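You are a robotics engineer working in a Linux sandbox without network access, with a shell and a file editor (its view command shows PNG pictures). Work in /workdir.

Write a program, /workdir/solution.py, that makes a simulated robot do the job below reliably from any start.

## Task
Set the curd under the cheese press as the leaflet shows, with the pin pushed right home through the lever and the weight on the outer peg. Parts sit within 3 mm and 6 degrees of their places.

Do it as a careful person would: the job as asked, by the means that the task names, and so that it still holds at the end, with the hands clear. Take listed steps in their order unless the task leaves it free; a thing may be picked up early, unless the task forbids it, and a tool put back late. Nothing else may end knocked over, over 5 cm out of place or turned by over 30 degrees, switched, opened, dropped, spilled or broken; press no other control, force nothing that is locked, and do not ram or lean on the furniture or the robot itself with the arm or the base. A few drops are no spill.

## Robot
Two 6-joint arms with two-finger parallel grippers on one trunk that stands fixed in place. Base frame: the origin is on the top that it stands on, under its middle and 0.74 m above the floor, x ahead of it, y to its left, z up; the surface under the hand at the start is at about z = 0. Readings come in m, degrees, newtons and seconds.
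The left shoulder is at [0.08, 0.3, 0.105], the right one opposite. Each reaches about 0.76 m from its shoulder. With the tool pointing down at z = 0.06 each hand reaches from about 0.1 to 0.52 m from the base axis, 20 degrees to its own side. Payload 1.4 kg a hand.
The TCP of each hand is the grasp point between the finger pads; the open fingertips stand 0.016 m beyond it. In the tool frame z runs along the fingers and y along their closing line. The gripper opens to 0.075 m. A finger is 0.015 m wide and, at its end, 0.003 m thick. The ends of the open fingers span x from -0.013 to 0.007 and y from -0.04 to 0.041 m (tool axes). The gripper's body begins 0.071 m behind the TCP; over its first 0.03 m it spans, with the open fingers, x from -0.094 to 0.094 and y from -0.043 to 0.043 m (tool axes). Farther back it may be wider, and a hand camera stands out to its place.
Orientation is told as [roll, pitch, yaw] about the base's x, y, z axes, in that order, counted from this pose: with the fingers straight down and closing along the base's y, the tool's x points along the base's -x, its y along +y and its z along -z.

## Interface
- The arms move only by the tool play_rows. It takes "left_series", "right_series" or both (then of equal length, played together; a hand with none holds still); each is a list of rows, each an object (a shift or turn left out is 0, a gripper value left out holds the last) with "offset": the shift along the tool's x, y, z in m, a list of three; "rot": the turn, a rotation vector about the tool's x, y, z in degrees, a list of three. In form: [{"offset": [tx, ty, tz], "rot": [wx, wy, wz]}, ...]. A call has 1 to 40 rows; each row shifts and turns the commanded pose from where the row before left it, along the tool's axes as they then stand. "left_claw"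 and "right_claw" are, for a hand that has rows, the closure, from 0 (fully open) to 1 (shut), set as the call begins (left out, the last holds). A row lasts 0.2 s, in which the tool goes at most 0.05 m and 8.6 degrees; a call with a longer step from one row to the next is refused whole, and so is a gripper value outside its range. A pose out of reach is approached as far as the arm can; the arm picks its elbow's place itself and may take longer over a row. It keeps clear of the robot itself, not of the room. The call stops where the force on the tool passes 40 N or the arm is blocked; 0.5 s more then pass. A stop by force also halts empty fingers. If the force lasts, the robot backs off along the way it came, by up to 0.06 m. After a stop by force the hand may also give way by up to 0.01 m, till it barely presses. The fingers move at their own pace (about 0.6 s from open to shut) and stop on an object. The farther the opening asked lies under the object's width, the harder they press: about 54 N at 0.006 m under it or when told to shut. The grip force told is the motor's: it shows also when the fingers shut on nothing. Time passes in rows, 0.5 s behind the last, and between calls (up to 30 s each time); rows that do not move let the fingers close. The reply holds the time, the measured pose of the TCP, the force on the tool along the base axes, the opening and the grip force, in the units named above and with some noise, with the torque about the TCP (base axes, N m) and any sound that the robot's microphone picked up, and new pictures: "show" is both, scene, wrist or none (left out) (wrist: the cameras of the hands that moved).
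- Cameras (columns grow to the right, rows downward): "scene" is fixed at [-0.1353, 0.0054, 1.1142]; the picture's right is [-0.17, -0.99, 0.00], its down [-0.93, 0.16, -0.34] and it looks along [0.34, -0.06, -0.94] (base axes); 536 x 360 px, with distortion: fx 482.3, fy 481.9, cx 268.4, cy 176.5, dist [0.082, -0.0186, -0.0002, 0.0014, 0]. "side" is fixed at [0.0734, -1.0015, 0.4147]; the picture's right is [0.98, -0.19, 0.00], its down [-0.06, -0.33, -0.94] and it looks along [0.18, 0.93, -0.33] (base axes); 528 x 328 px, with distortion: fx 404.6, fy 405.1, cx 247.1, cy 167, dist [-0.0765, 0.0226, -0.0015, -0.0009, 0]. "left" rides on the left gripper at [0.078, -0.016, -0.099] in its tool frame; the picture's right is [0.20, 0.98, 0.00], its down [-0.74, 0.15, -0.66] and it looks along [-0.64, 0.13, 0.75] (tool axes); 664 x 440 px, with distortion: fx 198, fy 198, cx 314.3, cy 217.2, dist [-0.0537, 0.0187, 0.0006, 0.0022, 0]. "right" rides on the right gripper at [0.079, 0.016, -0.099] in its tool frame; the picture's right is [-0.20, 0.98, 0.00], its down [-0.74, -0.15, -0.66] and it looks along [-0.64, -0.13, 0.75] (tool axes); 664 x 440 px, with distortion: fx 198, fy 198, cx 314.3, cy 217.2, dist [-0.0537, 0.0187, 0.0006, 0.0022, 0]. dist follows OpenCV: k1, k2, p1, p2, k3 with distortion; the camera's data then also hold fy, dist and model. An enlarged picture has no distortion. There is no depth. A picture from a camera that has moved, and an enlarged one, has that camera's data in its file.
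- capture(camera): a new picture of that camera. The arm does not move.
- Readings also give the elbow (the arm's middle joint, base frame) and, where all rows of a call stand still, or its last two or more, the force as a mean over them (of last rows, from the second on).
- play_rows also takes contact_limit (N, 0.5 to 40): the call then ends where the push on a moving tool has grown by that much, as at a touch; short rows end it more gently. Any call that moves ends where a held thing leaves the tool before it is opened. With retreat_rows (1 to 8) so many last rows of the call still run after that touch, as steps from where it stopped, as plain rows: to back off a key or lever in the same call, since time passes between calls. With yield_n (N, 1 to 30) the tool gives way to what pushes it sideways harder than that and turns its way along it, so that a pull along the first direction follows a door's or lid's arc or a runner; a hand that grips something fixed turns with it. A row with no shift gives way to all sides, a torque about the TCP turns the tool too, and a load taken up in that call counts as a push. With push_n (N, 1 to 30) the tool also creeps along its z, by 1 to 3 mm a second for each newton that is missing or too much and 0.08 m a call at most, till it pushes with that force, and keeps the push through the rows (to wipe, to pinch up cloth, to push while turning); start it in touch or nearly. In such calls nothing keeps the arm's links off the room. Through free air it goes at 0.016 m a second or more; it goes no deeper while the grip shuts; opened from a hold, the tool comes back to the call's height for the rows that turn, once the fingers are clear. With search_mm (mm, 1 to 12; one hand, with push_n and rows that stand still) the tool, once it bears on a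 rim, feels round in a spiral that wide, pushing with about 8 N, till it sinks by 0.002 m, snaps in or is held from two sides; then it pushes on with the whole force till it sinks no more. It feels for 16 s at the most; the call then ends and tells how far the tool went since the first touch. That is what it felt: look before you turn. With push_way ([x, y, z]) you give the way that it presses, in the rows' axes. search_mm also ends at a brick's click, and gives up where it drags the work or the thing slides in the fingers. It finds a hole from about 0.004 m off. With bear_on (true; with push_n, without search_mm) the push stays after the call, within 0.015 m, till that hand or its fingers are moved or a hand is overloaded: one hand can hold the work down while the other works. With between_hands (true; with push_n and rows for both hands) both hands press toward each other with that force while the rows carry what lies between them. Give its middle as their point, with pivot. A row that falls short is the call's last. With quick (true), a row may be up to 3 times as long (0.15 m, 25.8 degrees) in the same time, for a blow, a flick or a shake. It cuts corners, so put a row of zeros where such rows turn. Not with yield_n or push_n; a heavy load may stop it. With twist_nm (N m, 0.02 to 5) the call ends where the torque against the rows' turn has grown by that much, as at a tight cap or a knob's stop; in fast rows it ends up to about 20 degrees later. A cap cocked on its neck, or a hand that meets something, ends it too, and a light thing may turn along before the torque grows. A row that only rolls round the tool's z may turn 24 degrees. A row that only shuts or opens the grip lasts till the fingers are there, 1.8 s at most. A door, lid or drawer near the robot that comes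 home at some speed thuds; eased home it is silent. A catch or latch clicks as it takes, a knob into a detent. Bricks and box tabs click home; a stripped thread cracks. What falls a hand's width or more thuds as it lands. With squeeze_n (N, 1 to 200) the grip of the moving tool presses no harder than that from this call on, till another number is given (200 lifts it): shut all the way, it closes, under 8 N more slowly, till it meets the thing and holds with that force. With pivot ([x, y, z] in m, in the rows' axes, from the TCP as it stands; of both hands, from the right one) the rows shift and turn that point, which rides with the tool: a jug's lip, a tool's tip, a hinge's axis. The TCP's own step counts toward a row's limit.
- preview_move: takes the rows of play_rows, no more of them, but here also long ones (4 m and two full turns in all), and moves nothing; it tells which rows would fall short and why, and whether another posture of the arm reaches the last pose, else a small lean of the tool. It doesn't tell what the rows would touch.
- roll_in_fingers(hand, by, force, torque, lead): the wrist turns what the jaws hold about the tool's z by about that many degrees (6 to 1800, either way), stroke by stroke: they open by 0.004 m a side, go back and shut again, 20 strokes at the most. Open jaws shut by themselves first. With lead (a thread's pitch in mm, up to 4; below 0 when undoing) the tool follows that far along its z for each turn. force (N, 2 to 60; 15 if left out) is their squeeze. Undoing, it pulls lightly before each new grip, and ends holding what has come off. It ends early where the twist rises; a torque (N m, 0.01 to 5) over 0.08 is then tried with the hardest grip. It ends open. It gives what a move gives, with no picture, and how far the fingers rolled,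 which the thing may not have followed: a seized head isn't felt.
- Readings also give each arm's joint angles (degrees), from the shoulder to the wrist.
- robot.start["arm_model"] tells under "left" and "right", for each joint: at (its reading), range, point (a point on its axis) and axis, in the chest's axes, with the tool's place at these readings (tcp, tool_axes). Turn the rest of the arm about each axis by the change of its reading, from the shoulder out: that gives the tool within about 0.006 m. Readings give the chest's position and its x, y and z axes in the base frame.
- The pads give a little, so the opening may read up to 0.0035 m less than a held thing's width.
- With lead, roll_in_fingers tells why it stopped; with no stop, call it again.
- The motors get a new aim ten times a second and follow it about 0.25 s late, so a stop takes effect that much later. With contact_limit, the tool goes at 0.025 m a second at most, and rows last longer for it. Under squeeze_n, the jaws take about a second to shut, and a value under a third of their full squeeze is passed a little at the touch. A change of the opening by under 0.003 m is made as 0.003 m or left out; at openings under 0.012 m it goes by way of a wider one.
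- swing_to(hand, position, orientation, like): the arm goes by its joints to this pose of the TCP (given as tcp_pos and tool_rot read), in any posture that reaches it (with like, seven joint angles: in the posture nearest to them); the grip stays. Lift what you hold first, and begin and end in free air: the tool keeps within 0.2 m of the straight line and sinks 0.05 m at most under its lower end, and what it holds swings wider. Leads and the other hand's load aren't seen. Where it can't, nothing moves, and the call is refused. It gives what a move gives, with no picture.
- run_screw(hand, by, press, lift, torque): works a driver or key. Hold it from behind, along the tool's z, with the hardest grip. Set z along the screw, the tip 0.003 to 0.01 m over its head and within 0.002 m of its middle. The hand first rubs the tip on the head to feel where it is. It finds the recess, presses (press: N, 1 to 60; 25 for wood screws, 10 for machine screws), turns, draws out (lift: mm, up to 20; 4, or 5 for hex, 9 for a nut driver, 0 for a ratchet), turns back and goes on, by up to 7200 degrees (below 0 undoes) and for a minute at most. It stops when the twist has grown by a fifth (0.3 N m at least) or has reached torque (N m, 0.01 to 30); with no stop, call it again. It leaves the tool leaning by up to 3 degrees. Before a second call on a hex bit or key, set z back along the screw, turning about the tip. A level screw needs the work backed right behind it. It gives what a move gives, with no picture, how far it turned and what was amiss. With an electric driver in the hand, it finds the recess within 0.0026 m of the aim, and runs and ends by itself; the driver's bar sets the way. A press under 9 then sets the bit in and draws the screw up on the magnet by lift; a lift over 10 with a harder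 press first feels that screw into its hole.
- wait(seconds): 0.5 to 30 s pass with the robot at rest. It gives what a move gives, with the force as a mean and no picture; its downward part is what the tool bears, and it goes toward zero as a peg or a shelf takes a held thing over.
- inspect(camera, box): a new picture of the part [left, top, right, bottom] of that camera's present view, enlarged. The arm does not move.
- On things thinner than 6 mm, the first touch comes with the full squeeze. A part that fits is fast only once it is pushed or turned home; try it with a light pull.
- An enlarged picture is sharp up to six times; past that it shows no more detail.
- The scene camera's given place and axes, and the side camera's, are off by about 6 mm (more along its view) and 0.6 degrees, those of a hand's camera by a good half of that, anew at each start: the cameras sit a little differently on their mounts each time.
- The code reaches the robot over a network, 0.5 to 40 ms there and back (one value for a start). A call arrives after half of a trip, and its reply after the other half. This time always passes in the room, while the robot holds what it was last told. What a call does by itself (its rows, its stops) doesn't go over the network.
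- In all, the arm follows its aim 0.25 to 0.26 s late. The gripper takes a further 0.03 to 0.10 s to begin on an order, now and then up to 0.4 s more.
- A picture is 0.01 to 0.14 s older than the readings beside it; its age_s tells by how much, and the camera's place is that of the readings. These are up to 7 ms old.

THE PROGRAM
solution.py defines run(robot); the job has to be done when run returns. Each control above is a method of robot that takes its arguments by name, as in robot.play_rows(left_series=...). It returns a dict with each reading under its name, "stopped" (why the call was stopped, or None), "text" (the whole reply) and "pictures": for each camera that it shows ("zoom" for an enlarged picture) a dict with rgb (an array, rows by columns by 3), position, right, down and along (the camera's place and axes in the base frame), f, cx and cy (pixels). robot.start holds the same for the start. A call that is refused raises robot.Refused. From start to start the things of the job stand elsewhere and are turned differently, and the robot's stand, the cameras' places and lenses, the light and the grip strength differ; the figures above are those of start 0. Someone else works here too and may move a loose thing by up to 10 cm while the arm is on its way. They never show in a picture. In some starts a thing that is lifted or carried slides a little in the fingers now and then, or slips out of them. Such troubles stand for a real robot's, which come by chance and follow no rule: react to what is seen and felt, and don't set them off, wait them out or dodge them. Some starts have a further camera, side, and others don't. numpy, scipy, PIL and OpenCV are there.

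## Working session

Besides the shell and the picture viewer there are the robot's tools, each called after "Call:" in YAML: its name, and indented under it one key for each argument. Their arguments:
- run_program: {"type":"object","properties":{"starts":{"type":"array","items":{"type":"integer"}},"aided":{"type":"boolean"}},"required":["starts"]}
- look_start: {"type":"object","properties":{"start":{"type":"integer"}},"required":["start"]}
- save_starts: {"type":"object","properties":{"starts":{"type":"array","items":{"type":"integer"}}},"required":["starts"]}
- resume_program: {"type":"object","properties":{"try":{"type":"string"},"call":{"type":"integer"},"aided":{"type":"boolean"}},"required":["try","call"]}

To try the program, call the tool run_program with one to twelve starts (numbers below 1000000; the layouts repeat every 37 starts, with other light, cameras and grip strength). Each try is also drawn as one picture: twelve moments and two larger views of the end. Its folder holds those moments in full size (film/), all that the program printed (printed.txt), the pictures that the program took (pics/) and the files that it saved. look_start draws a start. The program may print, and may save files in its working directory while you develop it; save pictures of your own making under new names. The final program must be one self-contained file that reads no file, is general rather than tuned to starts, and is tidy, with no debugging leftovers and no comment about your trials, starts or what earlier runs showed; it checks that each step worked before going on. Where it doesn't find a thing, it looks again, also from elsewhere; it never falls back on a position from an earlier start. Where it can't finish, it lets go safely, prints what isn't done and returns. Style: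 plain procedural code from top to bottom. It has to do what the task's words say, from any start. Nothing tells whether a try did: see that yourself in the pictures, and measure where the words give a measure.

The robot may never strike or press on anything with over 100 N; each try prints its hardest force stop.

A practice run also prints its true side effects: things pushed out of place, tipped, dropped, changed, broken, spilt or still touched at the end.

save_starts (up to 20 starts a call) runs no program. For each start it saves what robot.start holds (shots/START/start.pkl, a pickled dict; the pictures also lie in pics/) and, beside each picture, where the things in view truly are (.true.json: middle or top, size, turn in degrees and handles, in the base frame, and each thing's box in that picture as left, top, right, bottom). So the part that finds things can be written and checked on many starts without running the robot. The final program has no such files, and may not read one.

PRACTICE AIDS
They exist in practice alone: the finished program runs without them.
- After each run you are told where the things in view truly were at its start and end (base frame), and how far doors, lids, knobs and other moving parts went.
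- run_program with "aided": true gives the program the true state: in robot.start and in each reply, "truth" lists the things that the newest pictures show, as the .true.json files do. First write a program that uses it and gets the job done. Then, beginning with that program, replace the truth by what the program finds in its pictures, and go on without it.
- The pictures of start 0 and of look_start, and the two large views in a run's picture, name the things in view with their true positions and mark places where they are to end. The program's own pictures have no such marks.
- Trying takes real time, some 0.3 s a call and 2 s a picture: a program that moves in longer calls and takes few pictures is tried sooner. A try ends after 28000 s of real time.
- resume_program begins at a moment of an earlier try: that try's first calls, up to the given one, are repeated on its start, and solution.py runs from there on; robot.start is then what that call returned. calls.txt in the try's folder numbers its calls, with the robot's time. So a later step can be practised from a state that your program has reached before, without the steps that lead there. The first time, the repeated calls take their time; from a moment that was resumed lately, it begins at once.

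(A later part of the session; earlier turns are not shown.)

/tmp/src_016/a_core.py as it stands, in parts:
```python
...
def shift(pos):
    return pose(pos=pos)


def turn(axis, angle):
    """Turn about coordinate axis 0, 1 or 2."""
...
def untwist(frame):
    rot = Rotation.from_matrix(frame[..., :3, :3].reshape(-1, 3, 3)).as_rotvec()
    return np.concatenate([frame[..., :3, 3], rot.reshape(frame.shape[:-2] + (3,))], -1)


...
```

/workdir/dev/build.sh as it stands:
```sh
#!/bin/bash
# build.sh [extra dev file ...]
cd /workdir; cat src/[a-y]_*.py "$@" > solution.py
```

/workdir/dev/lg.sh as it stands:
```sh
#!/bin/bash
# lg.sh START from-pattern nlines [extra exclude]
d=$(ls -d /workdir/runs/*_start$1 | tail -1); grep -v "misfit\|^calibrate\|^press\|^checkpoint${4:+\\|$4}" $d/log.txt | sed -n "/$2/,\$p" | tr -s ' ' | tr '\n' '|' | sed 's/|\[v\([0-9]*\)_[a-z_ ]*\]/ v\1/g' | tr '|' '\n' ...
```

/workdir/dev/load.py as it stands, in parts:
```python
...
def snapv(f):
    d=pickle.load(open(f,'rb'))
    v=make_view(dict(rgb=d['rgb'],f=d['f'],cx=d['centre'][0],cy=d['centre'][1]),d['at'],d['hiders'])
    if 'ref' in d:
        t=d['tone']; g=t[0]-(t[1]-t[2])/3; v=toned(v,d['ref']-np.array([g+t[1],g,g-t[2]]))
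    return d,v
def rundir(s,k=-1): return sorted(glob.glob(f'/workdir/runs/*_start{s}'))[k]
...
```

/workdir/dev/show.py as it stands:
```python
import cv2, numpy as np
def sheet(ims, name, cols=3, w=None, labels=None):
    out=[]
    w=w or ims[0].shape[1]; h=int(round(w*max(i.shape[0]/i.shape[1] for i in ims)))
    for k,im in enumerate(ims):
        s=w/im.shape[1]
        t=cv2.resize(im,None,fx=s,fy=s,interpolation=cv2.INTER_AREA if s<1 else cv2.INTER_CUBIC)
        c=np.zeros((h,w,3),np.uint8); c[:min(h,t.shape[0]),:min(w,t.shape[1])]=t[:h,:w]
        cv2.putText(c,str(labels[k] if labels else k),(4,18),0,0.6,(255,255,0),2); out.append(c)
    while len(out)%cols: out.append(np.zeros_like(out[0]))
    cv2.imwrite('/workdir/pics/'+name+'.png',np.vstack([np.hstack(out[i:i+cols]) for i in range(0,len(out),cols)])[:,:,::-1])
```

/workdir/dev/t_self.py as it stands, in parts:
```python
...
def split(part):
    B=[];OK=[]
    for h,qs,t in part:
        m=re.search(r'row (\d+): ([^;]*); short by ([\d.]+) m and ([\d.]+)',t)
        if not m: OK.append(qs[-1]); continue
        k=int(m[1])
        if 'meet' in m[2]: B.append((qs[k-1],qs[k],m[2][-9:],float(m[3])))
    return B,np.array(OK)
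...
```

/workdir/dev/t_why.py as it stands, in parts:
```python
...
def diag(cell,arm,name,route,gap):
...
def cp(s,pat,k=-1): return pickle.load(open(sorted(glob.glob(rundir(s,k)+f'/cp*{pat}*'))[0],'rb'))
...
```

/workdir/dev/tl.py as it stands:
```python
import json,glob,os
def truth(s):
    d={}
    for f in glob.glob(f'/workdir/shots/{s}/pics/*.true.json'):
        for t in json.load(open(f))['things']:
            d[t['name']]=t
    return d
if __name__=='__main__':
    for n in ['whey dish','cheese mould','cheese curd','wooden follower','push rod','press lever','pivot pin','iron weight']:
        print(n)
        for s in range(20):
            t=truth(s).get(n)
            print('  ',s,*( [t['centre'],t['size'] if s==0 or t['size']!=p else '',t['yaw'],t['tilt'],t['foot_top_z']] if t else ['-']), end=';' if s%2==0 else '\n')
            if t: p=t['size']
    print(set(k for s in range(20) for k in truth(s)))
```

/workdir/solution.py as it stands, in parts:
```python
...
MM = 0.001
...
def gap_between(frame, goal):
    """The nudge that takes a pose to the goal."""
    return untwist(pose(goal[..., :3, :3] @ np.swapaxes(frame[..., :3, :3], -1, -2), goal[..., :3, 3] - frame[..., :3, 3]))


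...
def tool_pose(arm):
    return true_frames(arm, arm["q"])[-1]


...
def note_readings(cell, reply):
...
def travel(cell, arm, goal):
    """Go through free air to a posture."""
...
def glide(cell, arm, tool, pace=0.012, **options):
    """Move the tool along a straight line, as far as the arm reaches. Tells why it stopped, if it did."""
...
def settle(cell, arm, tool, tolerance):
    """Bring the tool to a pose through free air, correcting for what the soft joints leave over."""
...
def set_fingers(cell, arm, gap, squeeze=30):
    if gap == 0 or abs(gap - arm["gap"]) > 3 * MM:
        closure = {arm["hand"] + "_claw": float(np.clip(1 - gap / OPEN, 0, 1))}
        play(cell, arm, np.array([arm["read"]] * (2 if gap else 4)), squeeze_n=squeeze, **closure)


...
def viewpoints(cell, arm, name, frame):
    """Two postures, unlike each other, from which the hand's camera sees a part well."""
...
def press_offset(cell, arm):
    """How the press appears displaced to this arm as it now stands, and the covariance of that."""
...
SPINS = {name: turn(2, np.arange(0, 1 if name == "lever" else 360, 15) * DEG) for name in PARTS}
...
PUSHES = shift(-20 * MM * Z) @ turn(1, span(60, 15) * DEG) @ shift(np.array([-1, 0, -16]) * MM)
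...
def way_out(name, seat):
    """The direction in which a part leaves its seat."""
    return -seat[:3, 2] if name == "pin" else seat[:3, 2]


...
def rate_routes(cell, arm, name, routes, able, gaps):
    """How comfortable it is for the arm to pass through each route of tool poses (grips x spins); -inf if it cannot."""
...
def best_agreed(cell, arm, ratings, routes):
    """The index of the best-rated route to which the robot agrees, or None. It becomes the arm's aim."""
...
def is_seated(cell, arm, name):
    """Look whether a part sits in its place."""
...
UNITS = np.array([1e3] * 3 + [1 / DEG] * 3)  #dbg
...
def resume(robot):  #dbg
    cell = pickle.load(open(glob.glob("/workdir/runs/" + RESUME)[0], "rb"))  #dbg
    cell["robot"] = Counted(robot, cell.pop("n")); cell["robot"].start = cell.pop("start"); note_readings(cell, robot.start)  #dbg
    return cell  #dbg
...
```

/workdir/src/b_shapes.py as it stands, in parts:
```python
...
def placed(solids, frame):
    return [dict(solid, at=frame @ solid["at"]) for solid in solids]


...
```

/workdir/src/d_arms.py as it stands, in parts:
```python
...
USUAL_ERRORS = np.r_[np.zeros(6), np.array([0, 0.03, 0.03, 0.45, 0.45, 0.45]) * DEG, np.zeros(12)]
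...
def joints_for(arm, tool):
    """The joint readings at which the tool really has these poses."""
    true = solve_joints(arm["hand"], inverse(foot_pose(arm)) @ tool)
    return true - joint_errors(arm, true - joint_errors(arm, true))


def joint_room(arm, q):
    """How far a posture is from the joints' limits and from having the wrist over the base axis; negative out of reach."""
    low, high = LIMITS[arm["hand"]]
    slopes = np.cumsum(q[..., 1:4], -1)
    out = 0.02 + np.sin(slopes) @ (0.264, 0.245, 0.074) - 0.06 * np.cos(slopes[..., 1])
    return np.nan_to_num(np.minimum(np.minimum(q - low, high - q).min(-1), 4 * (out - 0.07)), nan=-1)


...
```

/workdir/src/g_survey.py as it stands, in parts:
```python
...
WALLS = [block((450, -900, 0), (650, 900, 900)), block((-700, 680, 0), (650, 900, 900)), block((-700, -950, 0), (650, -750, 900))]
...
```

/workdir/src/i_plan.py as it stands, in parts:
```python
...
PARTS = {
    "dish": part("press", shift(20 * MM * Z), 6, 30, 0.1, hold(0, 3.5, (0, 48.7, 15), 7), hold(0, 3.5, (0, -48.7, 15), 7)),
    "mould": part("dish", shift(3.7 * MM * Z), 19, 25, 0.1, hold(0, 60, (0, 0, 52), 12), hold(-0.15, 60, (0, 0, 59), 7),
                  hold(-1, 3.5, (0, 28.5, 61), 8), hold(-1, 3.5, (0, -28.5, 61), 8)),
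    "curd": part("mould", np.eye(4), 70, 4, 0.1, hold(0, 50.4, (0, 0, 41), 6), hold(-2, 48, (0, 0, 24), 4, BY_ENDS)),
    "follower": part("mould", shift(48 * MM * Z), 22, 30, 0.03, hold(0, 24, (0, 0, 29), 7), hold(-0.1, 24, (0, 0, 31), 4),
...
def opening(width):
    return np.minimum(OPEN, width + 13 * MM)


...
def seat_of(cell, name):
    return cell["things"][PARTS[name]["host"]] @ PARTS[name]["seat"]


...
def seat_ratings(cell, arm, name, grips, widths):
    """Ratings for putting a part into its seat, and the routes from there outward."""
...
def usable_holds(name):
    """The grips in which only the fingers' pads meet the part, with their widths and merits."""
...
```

View /workdir/runs/020_start11/film.png

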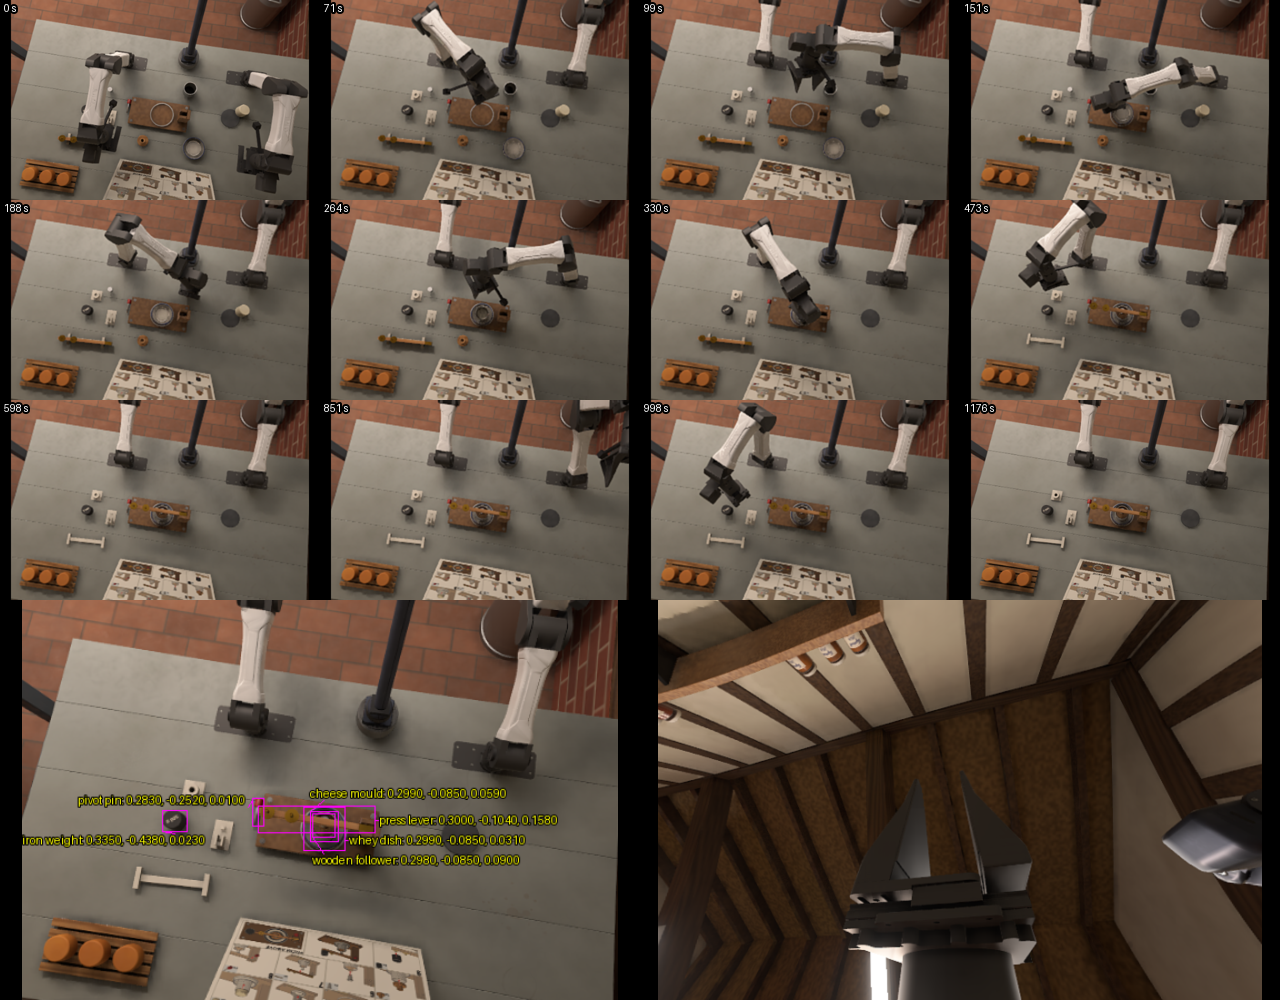

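```bash
cd /workdir/dev; cat t_why.py load.py ed.py; ls ../runs/020_start15/cp* ../runs/020_start11/cp*
```

```text
from load import *
def diag(cell,arm,name,route,gap):
    q=joints_for(arm,route); room=joint_room(arm,q)
    out='room %s'%np.degrees(room).round()
    if room.min()<-0.9: return out
    out+=' q%s'%np.degrees(q[room.argmin()]).round()
    fr=true_frames(arm,q); pairs=finger_pair(gap)
    out+=' own %.0f %.0f'%(own_clearance(fr,pairs).min()*1000,own_clearance(fr,PALM_BALLS).min()*1000)
    other=cell['arms'][HANDS[arm['hand']=='left']]
    groups={'table':[],'trunk':TRUNK,'walls':cell['walls'],'other':arm_solids(dict(other,q=LEANING_BACK[-1])),**{n:placed(BODIES[n]['solids'],T) for n,T in cell['things'].items() if n!=name}}
    for n,s in groups.items():
        v=np.array([ball_clearance(fr[-1],pairs,s).min(),ball_clearance(fr[-1],PALM_BALLS,s).min(),link_clearance(fr,s).min()])
        if n=='table': base=v
        if ((v<(0.003,0.012,0.012))&((v<base)|(n=='table'))).any(): out+=' %s %s'%(n,(v*1000).round())
    return out
def cp(s,pat,k=-1): return pickle.load(open(sorted(glob.glob(rundir(s,k)+f'/cp*{pat}*'))[0],'rb'))
def sv(s,pat,k=-1): return snapv(sorted(glob.glob(rundir(s,k)+f'/v{pat}*'))[0])
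if __name__=='__main__':
    s,c,v,h=sys.argv[1:5]; cell=cp(s,c); d,_=sv(s,v); name=d['name']; arm=cell['arms'][h]; cell['things']=d['things']
    for T in (d['guess'],d['things'][name]):
        arm.update(grip=inverse(d['tool'])@T,width=d['width'],load=PARTS[name]['mass'])
        r,routes=seat_ratings(cell,arm,name,*held_grip(arm)); print(r.max())
        ok=joint_room(arm,joints_for(arm,routes[0])).min(-1)
        for i in np.argsort(-ok)[:3]: print('  ',diag(cell,arm,name,routes[0,i],opening(d['width'])))
import glob, pickle, sys, time
for _f in sorted(glob.glob('/workdir/src/[a-y]_*.py')): exec(compile(open(_f).read(), _f, 'exec'))
from show import sheet
from tl import truth
np.set_printoptions(precision=2,suppress=True,linewidth=170)
def draw(v, shape, frame, others=[], scale=1, img=None, col=(0,255,0)):
    im = cv2.resize(v['rgb'], None, fx=scale, fy=scale, interpolation=cv2.INTER_CUBIC) if img is None else img
    _, u, n, w = outline(v, shape, frame, others)
    for a, b, s in zip(u, n, w):
        p = (a + 0.5) * scale - 0.5; t = np.array([b[1], -b[0]]) * 1.5
        cv2.line(im, tuple(np.round((p - t) * 8).astype(int)), tuple(np.round((p + t) * 8).astype(int)), col if s==1 else (0, 200, 255), 1, cv2.LINE_AA, 3)
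    return im
def mask(v, solids, img=None):
    H,W=v['rgb'].shape[:2]; u=grid(np.arange(H),np.arange(W))[:,::-1]; r=rays_through(v,u); e=v['at'][:3,3]
    d=np.array([ray_depth(s,e,r) for s in solids]); m=np.where(np.isfinite(d.min(0)),d.argmin(0)+1,0).reshape(H,W)
    im=(v['rgb'] if img is None else img).copy(); b=(m!=np.roll(m,1,0))|(m!=np.roll(m,1,1)); im[b]=(0,255,0); return im
def start(s): return pickle.load(open(f'/workdir/shots/{s}/start.pkl','rb'))
def snapv(f):
    d=pickle.load(open(f,'rb'))
    v=make_view(dict(rgb=d['rgb'],f=d['f'],cx=d['centre'][0],cy=d['centre'][1]),d['at'],d['hiders'])
    if 'ref' in d:
        t=d['tone']; g=t[0]-(t[1]-t[2])/3; v=toned(v,d['ref']-np.array([g+t[1],g,g-t[2]]))
    return d,v
def rundir(s,k=-1): return sorted(glob.glob(f'/workdir/runs/*_start{s}'))[k]
def snapim(f,scale=1):
    d,v=snapv(f); img=cv2.resize(v['rgb'],None,fx=scale,fy=scale,interpolation=cv2.INTER_CUBIC)
    for n,T in d['things'].items():
        if T is not None and n==d.get('name',n): draw(v,BODIES[n],T,thing_solids(d,[n]),scale=scale,img=img)
    return img
def sub(f,a,b,n=1):
    f='/workdir/src/'+f; s=open(f).read(); assert s.count(a)>=1,(f,a); open(f,'w').write(s.replace(a,b) if n==0 else s.replace(a,b,n))
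def put(f,name,text):
    """replace top-level def name (up to the next top-level statement) by text"""
    import re
    f='/workdir/src/'+f; s=open(f).read(); a=s.index('\ndef '+name+'(')+1
    m=re.search(r'\n\n\n(?=\S)|\n*\Z',s[a:]); open(f,'w').write(s[:a]+text.strip('\n')+s[a+m.start():] if text.strip() else s[:a]+s[a+m.end():])
../runs/020_start11/cp057_dish.pkl
../runs/020_start11/cp098_mould.pkl
../runs/020_start11/cp139_curd.pkl
../runs/020_start11/cp147_curd.pkl
../runs/020_start11/cp187_follower.pkl
../runs/020_start11/cp227_rod.pkl
../runs/020_start11/cp262_pin.pkl
../runs/020_start11/cp268_lever.pkl
../runs/020_start11/cp299_lever.pkl
../runs/020_start11/cp624_pin.pkl
../runs/020_start15/cp055_dish.pkl
../runs/020_start15/cp091_mould.pkl
../runs/020_start15/cp1028_lever.pkl
../runs/020_start15/cp1059_lever.pkl
../runs/020_start15/cp1090_lever.pkl
../runs/020_start15/cp127_curd.pkl
../runs/020_start15/cp162_follower.pkl
../runs/020_start15/cp202_rod.pkl
../runs/020_start15/cp236_lever.pkl
../runs/020_start15/cp241_lever.pkl
../runs/020_start15/cp248_lever.pkl
../runs/020_start15/cp259_lever.pkl
../runs/020_start15/cp291_lever.pkl
../runs/020_start15/cp325_lever.pkl
../runs/020_start15/cp351_lever.pkl
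../runs/020_start15/cp378_lever.pkl
../runs/020_start15/cp406_lever.pkl
../runs/020_start15/cp436_lever.pkl
../runs/020_start15/cp467_lever.pkl
../runs/020_start15/cp497_lever.pkl
../runs/020_start15/cp532_lever.pkl
../runs/020_start15/cp563_lever.pkl
../runs/020_start15/cp593_lever.pkl
../runs/020_start15/cp620_lever.pkl
../runs/020_start15/cp649_lever.pkl
../runs/020_start15/cp676_lever.pkl
../runs/020_start15/cp706_lever.pkl
../runs/020_start15/cp735_lever.pkl
../runs/020_start15/cp763_lever.pkl
../runs/020_start15/cp792_lever.pkl
../runs/020_start15/cp823_lever.pkl
../runs/020_start15/cp852_lever.pkl
../runs/020_start15/cp885_lever.pkl
../runs/020_start15/cp912_lever.pkl
../runs/020_start15/cp941_lever.pkl
../runs/020_start15/cp969_lever.pkl
../runs/020_start15/cp999_lever.pkl
```

```bash
cd /workdir/dev; cat tl.py | head -30; cat > t_map.py <<'E'
from t_why import *
cell=cp(15,'236'); 
for a in cell['arms'].values(): a.update(errors=USUAL_ERRORS,shunned=[])
for x in (0.25,0.3):
  for y in np.arange(-0.235,0.37,0.05):
    c=dict(cell,things={'press':shift((x,y,0))@turn(2,-np.pi/2)},walls=placed(WALLS,shift((x,y,0))))
    c['things']['leaflet']=shift((x+0.24,y+0.05,0))@turn(2,-np.pi/2)
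    row=[]
    for name in PARTS:
        g,w,m=usable_holds(name)
        row.append('%s %s'%(name[:3],np.array([(seat_ratings(c,a,name,g,w)[0].max(1)+m).max() for a in c['arms'].values()]).round(1)))
        c['things'][name]=seat_of(c,name)
    print(x,round(y,3),' '.join(row))
print(untwist(cell['things']['leaflet']),untwist(cell['things']['press']))
E
python t_map.py; for s in $(seq 0 19); do python - <<E
import json,glob
f=glob.glob('/workdir/shots/$s/pics/*scene*.true.json')+glob.glob('/workdir/shots/$s/*scene*.true.json')
d=json.load(open(f[0])); d=d if isinstance(d,list) else d.get('things',d)
print($s,[ (t['name'],t.get('middle')) for t in d if t['name'] in('rod rest','pin rest')],end='; ')
E
done
```

```text
import json,glob,os
def truth(s):
    d={}
    for f in glob.glob(f'/workdir/shots/{s}/pics/*.true.json'):
        for t in json.load(open(f))['things']:
            d[t['name']]=t
    return d
if __name__=='__main__':
    for n in ['whey dish','cheese mould','cheese curd','wooden follower','push rod','press lever','pivot pin','iron weight']:
        print(n)
        for s in range(20):
            t=truth(s).get(n)
            print('  ',s,*( [t['centre'],t['size'] if s==0 or t['size']!=p else '',t['yaw'],t['tilt'],t['foot_top_z']] if t else ['-']), end=';' if s%2==0 else '\n')
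            if t: p=t['size']
    print(set(k for s in range(20) for k in truth(s)))
0.25 -0.235 dis [-inf  2.8] mou [-inf  2.8] cur [1.1 2.8] fol [1.5 2.9] rod [1.6 2.9] lev [ 1.8 -inf] pin [2.6 2.1] wei [1.3 2.6]
0.25 -0.185 dis [2.  2.8] mou [1.6 2.8] cur [1.7 2.8] fol [1.9 2.9] rod [2.2 3. ] lev [ 2.2 -inf] pin [2.8 2.6] wei [2.  2.5]
0.25 -0.135 dis [2.3 2.8] mou [2.4 2.8] cur [2.  2.8] fol [2.4 2.9] rod [2.7 3. ] lev [2.3 1.5] pin [2.7 2.6] wei [2.2 2.6]
0.25 -0.085 dis [2.6 2.8] mou [2.6 2.9] cur [2.4 2.8] fol [2.5 2.9] rod [2.9 3. ] lev [2.4 2. ] pin [2.7 2.7] wei [2.4 2.7]
0.25 -0.035 dis [2.7 2.8] mou [2.7 2.9] cur [2.4 2.8] fol [2.6 3. ] rod [3. 3.] lev [2.4 2.3] pin [2.6 2.7] wei [2.6 2.9]
0.25 0.015 dis [2.8 2.8] mou [2.8 2.9] cur [2.4 2.8] fol [2.6 3. ] rod [3. 3.] lev [2.4 2.4] pin [2.6 2.8] wei [2.8 2.9]
0.25 0.065 dis [2.8 2.7] mou [2.8 2.9] cur [2.4 2.8] fol [2.6 3. ] rod [3.  2.9] lev [2.3 2.4] pin [2.  2.6] wei [2.9 2.9]
0.25 0.115 dis [2.8 2.7] mou [2.8 2.8] cur [2.4 2.6] fol [2.7 2.8] rod [3.  2.8] lev [2.  2.4] pin [-inf  2.5] wei [2.9 2.9]
0.25 0.165 dis [2.8 2.3] mou [2.8 2.7] cur [2.5 2.5] fol [2.7 2.7] rod [3.  2.7] lev [1.4 1.9] pin [-inf  2.3] wei [2.9 2.9]
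0.25 0.215 dis [2.8 1.8] mou [2.8 2.5] cur [2.6 2.3] fol [2.7 2.5] rod [2.9 2.5] lev [-inf  1.8] pin [-inf  2.1] wei [2.9 2.8]
0.25 0.265 dis [ 2.8 -inf] mou [2.6 2.3] cur [2.6 2.1] fol [2.8 2.3] rod [2.8 2.3] lev [-inf  1.5] pin [-inf -inf] wei [2.9 2.7]
0.25 0.315 dis [ 2.8 -inf] mou [2.6 2.1] cur [2.6 1.9] fol [2.8 2.1] rod [2.8 2.1] lev [-inf  1.1] pin [ 1.4 -inf] wei [2.8 2.5]
0.25 0.365 dis [ 2.8 -inf] mou [2.8 0.9] cur [2.8 1.6] fol [2.9 1.7] rod [2.9 1.9] lev [-inf  0.9] pin [ 2.1 -inf] wei [2.6 2.3]
0.3 -0.235 dis [-inf  2.8] mou [1.4 2.8] cur [1.6 2.7] fol [1.6 2.9] rod [2. 3.] lev [ 1.7 -inf] pin [2.4 2.1] wei [1.4 2.9]
0.3 -0.185 dis [-inf  2.8] mou [2.  2.8] cur [1.7 2.8] fol [1.8 2.9] rod [2.2 3. ] lev [ 2.1 -inf] pin [2.5 2.5] wei [2.  2.9]
0.3 -0.135 dis [2.2 2.8] mou [2.1 2.8] cur [2.1 2.8] fol [2.3 2.9] rod [2.7 3. ] lev [2.2 1.5] pin [2.6 2.5] wei [2.2 2.9]
0.3 -0.085 dis [2.5 2.8] mou [2.4 2.9] cur [2.3 2.8] fol [2.5 2.9] rod [2.8 3. ] lev [2.3 1.8] pin [2.5 2.5] wei [2.4 2.9]
0.3 -0.035 dis [2.7 2.8] mou [2.7 2.9] cur [2.4 2.8] fol [2.6 2.9] rod [2.9 3. ] lev [2.3 2.1] pin [2.5 2.5] wei [2.6 2.9]
0.3 0.015 dis [2.7 2.7] mou [2.7 2.9] cur [2.4 2.8] fol [2.7 2.9] rod [3.  2.9] lev [2.3 2.2] pin [2.4 2.5] wei [2.7 2.9]
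0.3 0.065 dis [2.8 2.7] mou [2.8 2.9] cur [2.5 2.7] fol [2.7 2.9] rod [3.  2.9] lev [2.3 2.2] pin [2.  2.4] wei [2.8 2.9]
0.3 0.115 dis [2.8 2.6] mou [2.8 2.7] cur [2.6 2.6] fol [2.7 2.8] rod [3.  2.8] lev [1.8 2. ] pin [1.6 2.3] wei [2.9 2.9]
0.3 0.165 dis [2.8 2.2] mou [2.8 2.6] cur [2.6 2.4] fol [2.8 2.6] rod [3.  2.6] lev [1.2 1.8] pin [1.4 2.2] wei [2.9 2.9]
0.3 0.215 dis [ 2.8 -inf] mou [2.8 2.5] cur [2.6 2.2] fol [2.8 2.5] rod [3.  2.4] lev [-inf  1.6] pin [1.4 2.1] wei [2.9 2.8]
0.3 0.265 dis [ 2.8 -inf] mou [2.8 2.3] cur [2.6 2. ] fol [2.8 2.3] rod [3.  2.2] lev [-inf  1.4] pin [1.7 1.2] wei [2.9 2.6]
0.3 0.315 dis [ 2.8 -inf] mou [2.8 1.9] cur [2.7 1.8] fol [2.9 2.1] rod [3.  2.1] lev [-inf  1.1] pin [  2. -inf] wei [2.9 2.4]
0.3 0.365 dis [ 2.8 -inf] mou [ 2.8 -inf] cur [2.7 1.4] fol [2.9 1.4] rod [3.  1.8] lev [-inf  0.9] pin [ 2.1 -inf] wei [2.9 2.2]
[ 0.52  0.42  0.   -0.01  0.   -1.58] [ 0.3   0.32  0.   -0.   -0.   -1.57]
0 [('pin rest', None), ('rod rest', None)]; 1 [('pin rest', None), ('rod rest', None)]; 2 [('pin rest', None), ('rod rest', None)]; 3 [('pin rest', None), ('rod rest', None)]; 4 [('pin rest', None), ('rod rest', None)]; 5 [('pin rest', None), ('rod rest', None)]; 6 [('pin rest', None), ('rod rest', None)]; 7 [('pin rest', None), ('rod rest', None)]; 8 [('rod rest', None), ('pin rest', None)]; 9 [('pin rest', None), ('rod rest', None)]; 10 [('pin rest', None), ('rod rest', None)]; 11 [('pin rest', None), ('rod rest', None)]; 12 [('pin rest', None), ('rod rest', None)]; 13 [('pin rest', None), ('rod rest', None)]; 14 [('rod rest', None), ('pin rest', None)]; 15 [('pin rest', None), ('rod rest', None)]; 16 [('rod rest', None), ('pin rest', None)]; 17 [('pin rest', None), ('rod rest', None)]; 18 [('rod rest', None), ('pin rest', None)]; 19 [('pin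 rest', None), ('rod rest', None)]; 
```

```bash
cd /workdir/dev; python - <<'E'
from tl import truth
for s in range(20):
    t=truth(s); 
    r=t.get('rod rest'); c=[v for k,v in t.items() if 'slats' in k]
    print(s, r and r['centre'][:2], t.get('pin rest',{}).get('centre'), end=' | ' if s%2==0 else '\n')
E
cat > t_m2.py <<'E'
from t_why import *
cell=cp(15,'236'); 
for a in cell['arms'].values(): a.update(errors=USUAL_ERRORS,shunned=[])
x,y=0.25,0.265
c=dict(cell,things={'press':shift((x,y,0))@turn(2,-np.pi/2)},walls=placed(WALLS,shift((x,y,0))))
for name in list(PARTS)[:6]: c['things'][name]=seat_of(c,name)
name='pin'; g,w,m=usable_holds(name)
for a in c['arms'].values():
    r,routes=seat_ratings(c,a,name,g,w); routes=routes.reshape(-1,5,4,4)
    ok=joint_room(a,joints_for(a,routes)).min(-1); ok[routes[:,0,2,2]>0.3]=-1
    for i in np.argsort(-ok)[:8]: print(a['hand'],i//24,routes[i,0,:3,2].round(2),diag(c,a,name,routes[i],opening(w[i//24])))
E
python t_m2.py
```

```text
0 [0.205, -0.365] [0.3, -0.275, 0.014] | 1 [0.255, -0.315] [0.35, -0.225, 0.014]
2 [0.255, -0.415] [0.35, -0.325, 0.014] | 3 [0.255, -0.265] [0.35, -0.175, 0.014]
4 [0.255, -0.415] [0.35, -0.325, 0.014] | 5 [0.255, -0.415] [0.35, -0.325, 0.014]
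6 [0.255, -0.365] [0.35, -0.275, 0.014] | 7 [0.255, -0.415] [0.35, -0.325, 0.014]
8 [0.255, -0.315] [0.247, -0.223, 0.014] | 9 [0.205, -0.265] [0.3, -0.175, 0.014]
10 [0.205, -0.265] [0.3, -0.175, 0.014] | 11 [0.255, -0.415] [0.35, -0.325, 0.014]
12 [0.255, -0.415] [0.364, -0.325, 0.014] | 13 [0.255, -0.315] [0.35, -0.225, 0.014]
14 [0.255, -0.315] [0.451, -0.134, 0.014] | 15 [0.255, -0.015] [0.35, 0.075, 0.014]
16 [0.255, -0.265] [0.338, -0.158, 0.014] | 17 [0.255, -0.315] [0.35, -0.225, 0.014]
18 [0.255, -0.515] [0.317, -0.382, 0.014] | 19 [0.255, -0.265] [0.35, -0.175, 0.014]
left 74 [ 0.34  0.24 -0.91] room [19. 14.  8.  8.  8.] q[  4. -40. 118.  80. -13.   9.] own 64 14 press [-7. 47. 60.] lever [-4. 47. 60.]
left 74 [ 0.34 -0.   -0.94] room [17. 12.  6.  5.  9.] q[ 28. -36. 115.  83.   9.  27.] own 68 27 press [-5. 50. 60.] lever [-4. 60. 60.]
left 73 [ 0.5  -0.   -0.87] room [16. 14. 11.  5.  5.] q[ 37. -44. 119.  80.  18.  34.] own 61 23 press [-5. 50. 60.] lever [-3. 60. 60.]
left 74 [ 0.34  0.47 -0.81] room [18. 12.  4.  3.  7.] q[-19. -38. 121.  85. -34. -10.] own 60 -2 press [-7. 46. 60.] lever [-5. 27. 60.]
left 43 [ 0.34  0.24 -0.91] room [15. 11.  5.  2.  2.] q[  6. -45. 119.  84. -12.  11.] own 47 8
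left 7 [ 0.34  0.24 -0.91] room [15. 12.  6.  2.  2.] q[  6. -45. 120.  83. -12.  11.] own 45 6
left 73 [ 0.5   0.43 -0.75] room [14. 13.  9.  2.  2.] q[-25. -47. 125.  82. -37. -10.] own 56 -11 press [-7. 46. 60.] lever [-5. 31. 60.]
left 7 [ 0.34 -0.   -0.94] room [14. 10.  4.  1.  5.] q[ 35. -40. 117.  87.  11.  33.] own 49 26 press [ 0. 56. 60.]
right 75 [ 0.17  0.85 -0.49] room [37. 39. 39. 36. 36.] q[75. 42. 61. 15. -3. 82.] own 70 44 press [-6. 47. 60.] rod [17. -1. 60.] lever [-11. -19.  60.]
right 77 [-0.17  0.95 -0.25] room [36. 37. 38. 34. 34.] q[ 68.  46.  68.  -8. -31.  84.] own 81 26 press [-6. 36. 60.] mould [37. 12. 60.] follower [28. -1. 60.] rod [  1. -18.  60.] lever [-14. -20.   2.]
right 44 [ 0.17  0.85 -0.49] room [37. 37. 38. 34. 34.] q[77. 40. 64. 14. -1. 84.] own 46 37 other [41.  9. 60.] rod [12.  2. 60.] lever [-11. -18.  60.]
right 8 [ 0.17  0.85 -0.49] room [37. 37. 37. 34. 34.] q[78. 41. 63. 14. -1. 84.] own 45 36 other [39.  6. 60.] press [ 2. 49. 60.] rod [12. -0. 60.] lever [-13. -19.  60.]
right 74 [ 0.34  0.81 -0.47] room [37. 37. 37. 34. 34.] q[78. 40. 65. 12. 10. 84.] own 60 34 other [54. -3. 60.] press [-6. 47. 60.] rod [18.  1. 60.] lever [-10. -11.  60.]
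right 46 [-0.17  0.95 -0.25] room [36. 36. 37. 34. 34.] q[ 71.  44.  72. -10. -29.  84.] own 57 26 press [-3. 35. 60.] follower [23. -2. 60.] rod [ -6. -16.  60.] lever [-15. -18.  -1.]
right 10 [-0.17  0.95 -0.25] room [35. 36. 37. 34. 34.] q[ 71.  45.  71. -10. -28.  84.] own 55 25 press [-3. 32. 60.] follower [23. -3. 60.] rod [ -6. -17.  60.] lever [-17. -20.  -3.]
right 76 [ 0.    0.97 -0.26] room [35. 35. 35. 33. 33.] q[ 71.  41.  77. -13. -18.  85.] own 81 23 press [-6. 50. 60.] follower [28.  2. 60.] rod [  1. -16.  60.] lever [-16. -15.   3.]
```

```bash
cd /workdir; dev/lg.sh 1 "===== pin" 22 "settle\|look\|plan"; echo; dev/lg.sh 6 "===== pin" 40 "settle\|look\|plan"; grep -h TEXT runs/0{17,18,19,20}_*/log.txt | cut -d' ' -f3- | sed 's/[0-9.]\+/N/g' | sort | uniq -c | sort -rn | cut -c1-220 | head; python - <<'E'
import sys; sys.path.insert(0,'/workdir/dev')
from tl import truth
print(truth(0)['pivot pin']); print(truth(1)['pivot pin']); print(truth(0).keys())
E
```

```text
===== pin
choose pin [-inf 5.06] 6.56 right None
feel [-0.2 0.3 0.5 0.1 -0.1 -0.5] [ 3. -1.8 -0.9] None
closed pin 0.0186 [-0.6 0.6 0.7 0.1 -0.1 -0.5] v087
grip pin 0.99 0.99 [-0.3 0.4 -0.5 0.1 0. -0.5] 0.0186 v088
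grip pin 0.89 0.89 [-0.1 -0. 0.5 0. 0.3 -0.1] 0.0186 v089 v090
grip pin 0.88 0.88 [-0. -0.1 0.2 -0. 0. 0. ] 0.0186
feel [ 1. 0.8 0.1 -0.1 -0.3 0.2] [-2.1 -2.6 -1.9] None v091
grip pin 0.78 0.78 [-0.5 -0. 0.3 0. -0.7 -0.1] 0.0186
inside pin [1.4 0.5 0.7]
feel [-0.1 0.2 0.4 -0. -0.6 -0.1] [-3.7 -4.3 -0.7] None v092 v093
grip pin 0.53 0.5 [ 0.6 0.2 -0.9 0. 0.3 -0.1] 0.0186
inside pin [-0. 0.9 0.8] v094
push [-0.3 -5.3 9.1 0.2 -4.8 -3.6] [-10.6 -4.6 -1.7] None v095
placed pin [0.6 0.82 1. ] [ 0.3 1.1 -1. 0.4 -2.4 -0. ] v096
seated pin [1. 1.1 2.4]
===== weight
choose weight [-inf 5.88] 7.38 right None
feel [-0.6 1.8 -1.3 0.1 -0. 0.1] [0.4 0. 2.3] None
feel [ 1. 0.4 1. -0. -0.2 0. ] [ 1.7 -0.8 1.7] None
closed weight 0.0444 [ 1.1 -0.2 1.1 0.1 -0.2 -0.1] v099
grip weight 0.98 0.98 [ 0.2 0.4 -0.8 0.2 -0.1 -0.1] 0.0444 v100

===== pin
choose pin [-inf 4.95] 6.45 right None
feel [-0.3 0.2 -0.9 0.2 -0.2 -0.5] [ 0.2 -1.6 2.5] None
closed pin 0.0185 [ 0.1 -0. -0.6 0.2 -0.2 -0.7] v086
grip pin 0.93 0.93 [ 0.2 0.3 -0.5 -0. 0.3 0. ] 0.0185 v087
grip pin 0.87 0.87 [ 0. -0.1 0.1 0.1 0.9 -0.3] 0.0185 v088 v089
grip pin 0.87 0.87 [-0. 0. 0.1 -0. 0.2 -0. ] 0.0185
feel [ 2. 1.5 0.9 -0.1 -0.2 -0.1] [-1.6 -2.6 -1.1] None
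feel [ 0.7 0.3 0.4 0.3 -0.4 0.3] [-0.6 -1.6 -2.2] None v090
grip pin 0.85 0.85 [-0.4 -0.1 0.5 0. 1.2 -0.1] 0.0185
inside pin [1. 0.8 1. ]
feel [ 0.8 0.8 -0. 0.3 -0.3 0.1] [-2.7 -4.2 -5.4] None v091 v092
grip pin 0.45 0.45 [ 0.4 0.1 -0.4 0. -0.7 -0.1] 0.0185
inside pin [0.8 0.8 0.3] v093
push [ 0.7 1.6 11.6 0.2 -6.3 -1. ] [-10.9 0.7 0.6] None v094
placed pin [0.65 0.94 0.98] [ 0.4 1.4 -1.6 1.7 -0.1 0. ] v095
seated pin [1.6 1.4 1.7] v096
placed pin [0.51 0.82 1. ] [-0.1 1.5 -1.7 0.2 -0.6 -0. ] v097
seated pin [1.7 1.5 0.6] v098
placed lever [0.69 0.67 0.98] [-1.1 2.9 -2.1 -0.4 -0.4 -1. ] v099
seated lever [-2.1 3.1 1.1]
TROUBLE the pin does not sit right
===== pin v100
push [ 3.2 6.5 3.7 1.3 -4.9 -2.3] [-11.9 -6.8 0.2] None v101
placed pin [0.62 0.96 0.97] [ 0.2 1.3 -1.6 1.9 -0.4 0. ] v102
seated pin [1.6 1.4 1.9] v103
placed pin [0.7 0.89 0.94] [ 0.3 1.6 -1.7 1.5 -0.5 -0. ] v104
seated pin [1.7 1.6 1.6] v105
placed lever [0.68 0.65 0.97] [-0.9 2.5 -2. 0.2 -0.3 -0.9] v106
seated lever [-2. 2.6 1. ]
TROUBLE the pin does not sit right
===== pin v107
push [ 4.2 -2.1 0.4 -0.9 -4.2 -5. ] [-13.4 -6.5 2.4] None v108
placed pin [0.71 0.96 0.96] [-0.2 1.2 -1.4 1.6 -0.4 -0. ] v109
seated pin [1.4 1.2 1.7]
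===== weight
choose weight [-inf 5.81] 7.31 right None
feel [ 0.9 0. -0.4 -0. 0.1 0.1] [-1.3 0.6 2.2] None
closed weight 0.0433 [ 0.8 -0.1 -0.4 -0.1 -0. -0.1] v112
grip weight 0.98 0.98 [ 0.1 0.3 -0.5 0. -0. -0. ] 0.0433 v113
     27 play_rows ["right hand out of reach, approached as far as the arm can: row N (row N: the arm can't take that pose from this posture; short by N m and N degrees)"]
     23 play_rows ["left hand out of reach, approached as far as the arm can: row N (row N: the arm can't take that pose from this posture; short by N m and N degrees)"]
      1 play_rows ['stopped in row N (right hand): the held thing left the tool; the commanded pose is now the measured one']
{'name': 'pivot pin', 'centre': [0.318, -0.195, 0.01], 'size': [0.02, 0.067, 0.02], 'yaw': -40.0, 'tilt': 0, 'foot_top_z': [0.0, 0.02]}
{'name': 'pivot pin', 'centre': [0.327, -0.314, 0.01], 'size': [0.02, 0.067, 0.02], 'yaw': -24.0, 'tilt': 0, 'foot_top_z': [0.0, 0.02]}
dict_keys(['whey dish', 'cheese mould', 'cheese curd', 'wooden follower', 'push rod', 'press lever', 'pivot pin', 'iron weight', 'lever rest', 'pin rest', 'rod rest', 'curd slate', 'ripening cheese', 'leaflet', 'ripening slats'])grep: runs/018_*/log.txt: No such file or directory
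```

```bash
cd /workdir/dev; cat sn.py; python - <<'E'
from load import *
ims=[]
for s,p in ((1,'096'),(6,'095'),(6,'097'),(6,'102'),(6,'104'),(6,'109')):
    d,v=snapv(glob.glob(rundir(s)+f'/v{p}_*')[0]); ims.append(cv2.resize(v['rgb'],(664,440)))
cv2.imwrite('/workdir/pics/a.png',np.vstack([np.hstack(ims[i:i+2]) for i in (0,2,4)])[...,::-1])
E
```

```text
from load import *
# sn.py start[:k] cols width pattern...
a=sys.argv[1].split(':'); d=rundir(a[0],int(a[1]) if len(a)>1 else -1); fs=[f for p in sys.argv[4:] for f in sorted(glob.glob(f'{d}/v*{p}*.pkl'))]
sheet([snapim(f) for f in fs],'a',cols=int(sys.argv[2]),w=int(sys.argv[3]),labels=[f.split('/')[-1][1:-4] for f in fs])
```

View /workdir/pics/a.png

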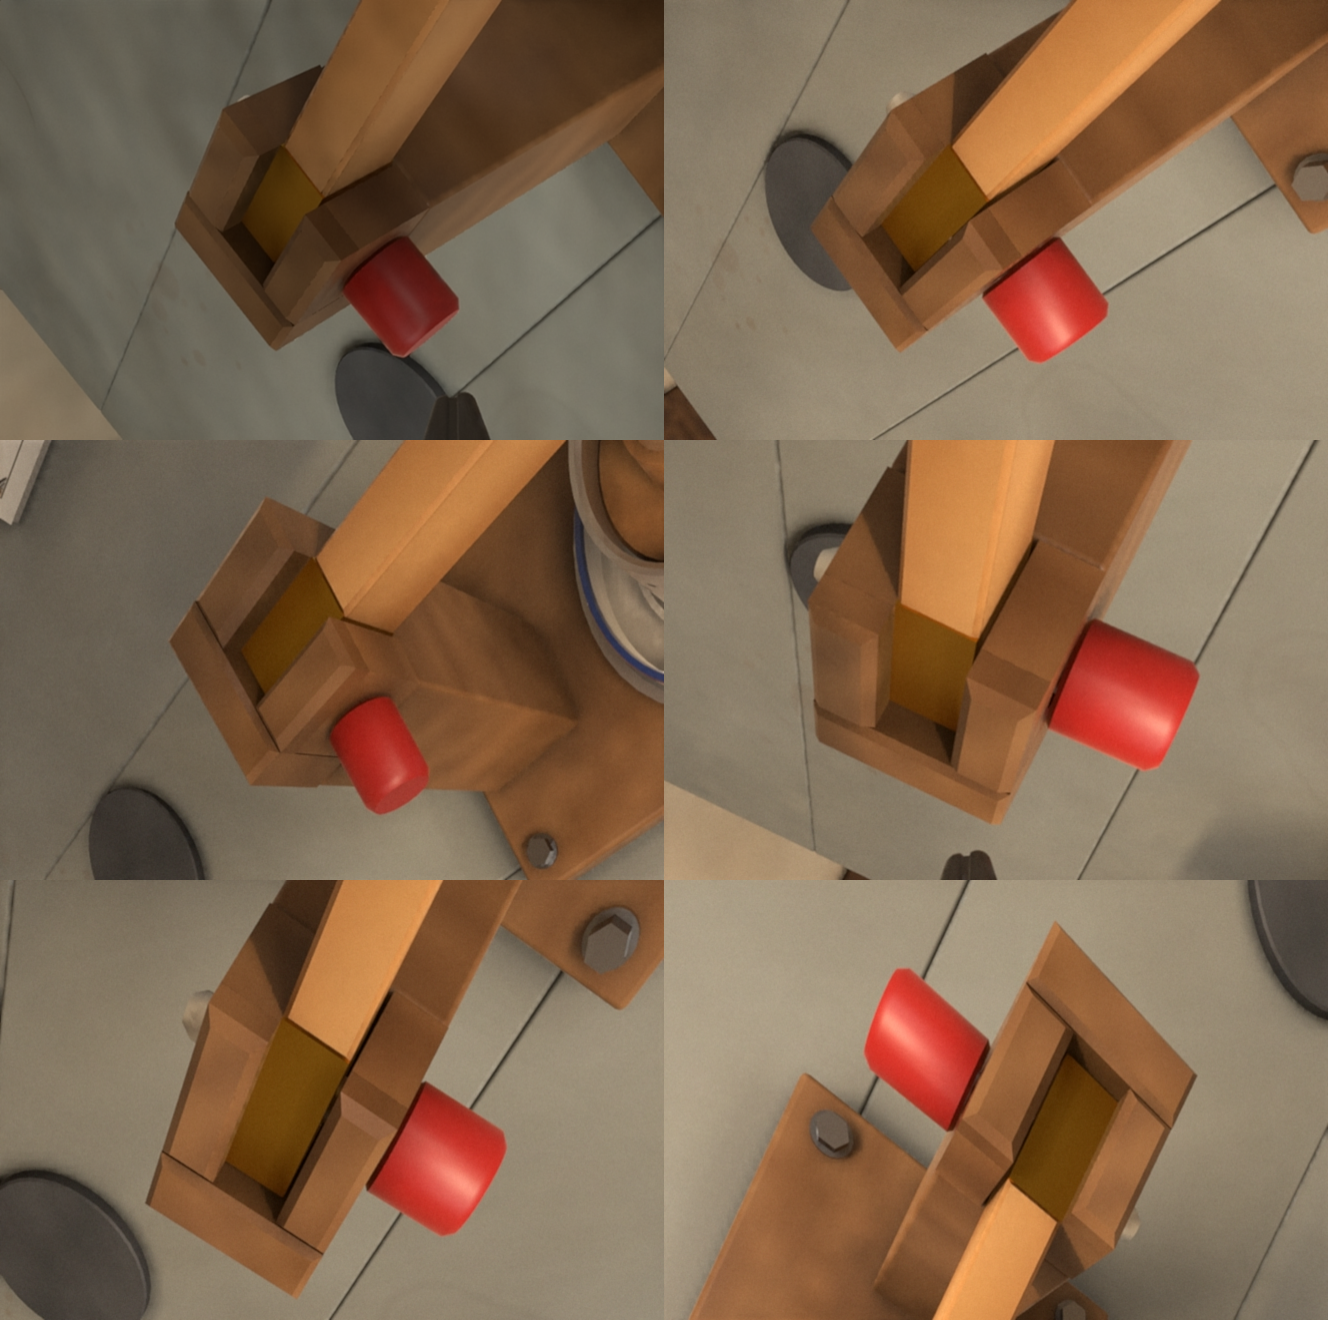

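```bash
cd /workdir; ls runs/020_start6/cp*; cat > dev/x_push.py <<'E'
def run(robot):
    cell = resume(robot); arm = cell["arms"]["right"]
    seat = seat_of(cell, "pin")
    out, tools = way_out("pin", seat), seat @ SPINS["pin"] @ PUSHES[:, None]
    back = 0.02
    routes = np.stack([shift(out * step) @ tools for step in (-0.005, back / 2, back)], 2)
    ratings = rate_routes(cell, arm, "pin", routes, tools[..., 2, 2] < 0.3, np.zeros(len(tools))) + 3 * (tools[..., :3, 2] @ -out)
    set_fingers(cell, arm, 0)
    best = best_agreed(cell, arm, ratings, routes)
    travel(cell, arm, joints_for(arm, routes[best][-1]))
    tool = press_offset(cell, arm)[0] @ tools[best]
    print(tool[:3, 2])
    settle(cell, arm, shift(out * 0.004) @ tool, MM)
    way = (-out @ tool_pose(arm)[:3, :3]).tolist()
    for n in (10, 20, 30):
        r = cell["robot"].play_rows(right_series=[{"offset": [0, 0, 0]}] * 15, push_n=n, push_way=way)
        note_readings(cell, r)
        print(n, np.round(gap_between(tool_pose(arm), tool) * UNITS, 1), arm["force"], r["stopped"], [l for l in r["text"].split("\n") if not l.startswith(("left_", "right_", "chest"))])
    glide(cell, arm, shift(out * 0.03) @ tool, 0.008)
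    for posture in viewpoints(cell, arm, "pin", seat):
        travel(cell, arm, posture); is_seated(cell, arm, "pin")
E
dev/build.sh dev/x_push.py; echo "RESUME='020_start6/cp*_weight*'" >> solution.py
```

```text
runs/020_start6/cp059_dish.pkl
runs/020_start6/cp102_mould.pkl
runs/020_start6/cp146_curd.pkl
runs/020_start6/cp183_follower.pkl
runs/020_start6/cp225_rod.pkl
runs/020_start6/cp258_pin.pkl
runs/020_start6/cp289_lever.pkl
runs/020_start6/cp331_pin.pkl
runs/020_start6/cp422_weight.pkl
```

Call:
resume_program:
  try: "020_start6"
  call: 422

```text
start 6: the program ran to its end; ended at 553 s after 17 calls; force stops 1, the hardest at 45 N; side effects: none; picture: runs/021_start6/film.png
truly, at the start (base frame, m): whey dish middle [0.449, 0.037, 0.011], turned -89.0 degrees; cheese mould middle [0.13, 0.085, 0.035], turned 124.0 degrees; cheese curd middle [0.357, 0.29, 0.031], turned -113.0 degrees; wooden follower middle [0.128, -0.117, 0.018], turned 20.0 degrees; push rod middle [0.498, -0.229, 0.022], turned 50.0 degrees; press lever middle [0.426, -0.384, 0.035], turned -87.0 degrees; pivot pin middle [0.271, -0.228, 0.01], turned 117.0 degrees; iron weight middle [0.258, -0.461, 0.023], turned -45.0 degrees; curd slate middle [0.377, 0.308, 0.004], turned -119.0 degrees; pin rest middle [0.35, -0.275, 0.014], turned -90.0 degrees; lever rest middle [0.442, -0.398, 0.007], turned -83.0 degrees; rod rest middle [0.255, -0.365, 0.01], turned -90.0 degrees; ripening cheese middle [0.65, -0.415, 0.034], turned -90.0 degrees; ripening cheese middle [0.65, -0.49, 0.034], turned -90.0 degrees; ripening slats middle [0.65, -0.49, 0.007], turned -90.0 degrees; leaflet middle [0.643, 0.052, 0.133], turned -88.0 degrees
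truly, at the end (base frame, m): whey dish middle [0.299, -0.035, 0.031], turned -60.0 degrees; cheese mould middle [0.299, -0.034, 0.059], turned 109.0 degrees; cheese curd middle [0.299, -0.035, 0.048], turned -159.0 degrees; wooden follower middle [0.3, -0.034, 0.09], turned 61.0 degrees; push rod middle [0.299, -0.034, 0.116], turned 78.0 degrees; press lever middle [0.301, -0.053, 0.158], turned -90.0 degrees; pivot pin middle [0.293, 0.055, 0.149], turned -88.0 degrees; iron weight middle [0.258, -0.461, 0.023], turned -45.0 degrees; curd slate middle [0.377, 0.308, 0.004], turned -119.0 degrees; leaflet middle [0.643, 0.052, 0.133], turned -88.0 degrees; pin rest middle [0.35, -0.275, 0.014], turned -90.0 degrees
[ 0.96583764  0.067615   -0.25017167]
10 [-1.   0.7 -0.6  1.1  0.2 -1.2] [-12.   -6.4   3.7] None ['t: 537.5', "right joints allow a turn about the tool's z of: [40.0, -200.0]"]
20 [-2.2  1.8 -0.4  2.5 -0.2 -2.2] [-21.7  -8.8   6.6] None ['t: 541.1', "right joints allow a turn about the tool's z of: [40.0, -200.0]"]
30 [-0.3  1.  -0.9  3.8 -0.5 -3.6] [-10.2   2.8   3.9] stopped in row 4 (right hand): the force on the tool passed its limit at 45 N (the readings are from after the stop); the commanded pose is now the measured one ['t: 542.3', "right joints allow a turn about the tool's z of: [50.0, -190.0]", 'stops so far: 1, the hardest at 45 N', 'stopped in row 4 (right hand): the force on the tool passed its limit at 45 N (the readings are from after the stop); the commanded pose is now the measured one']
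```

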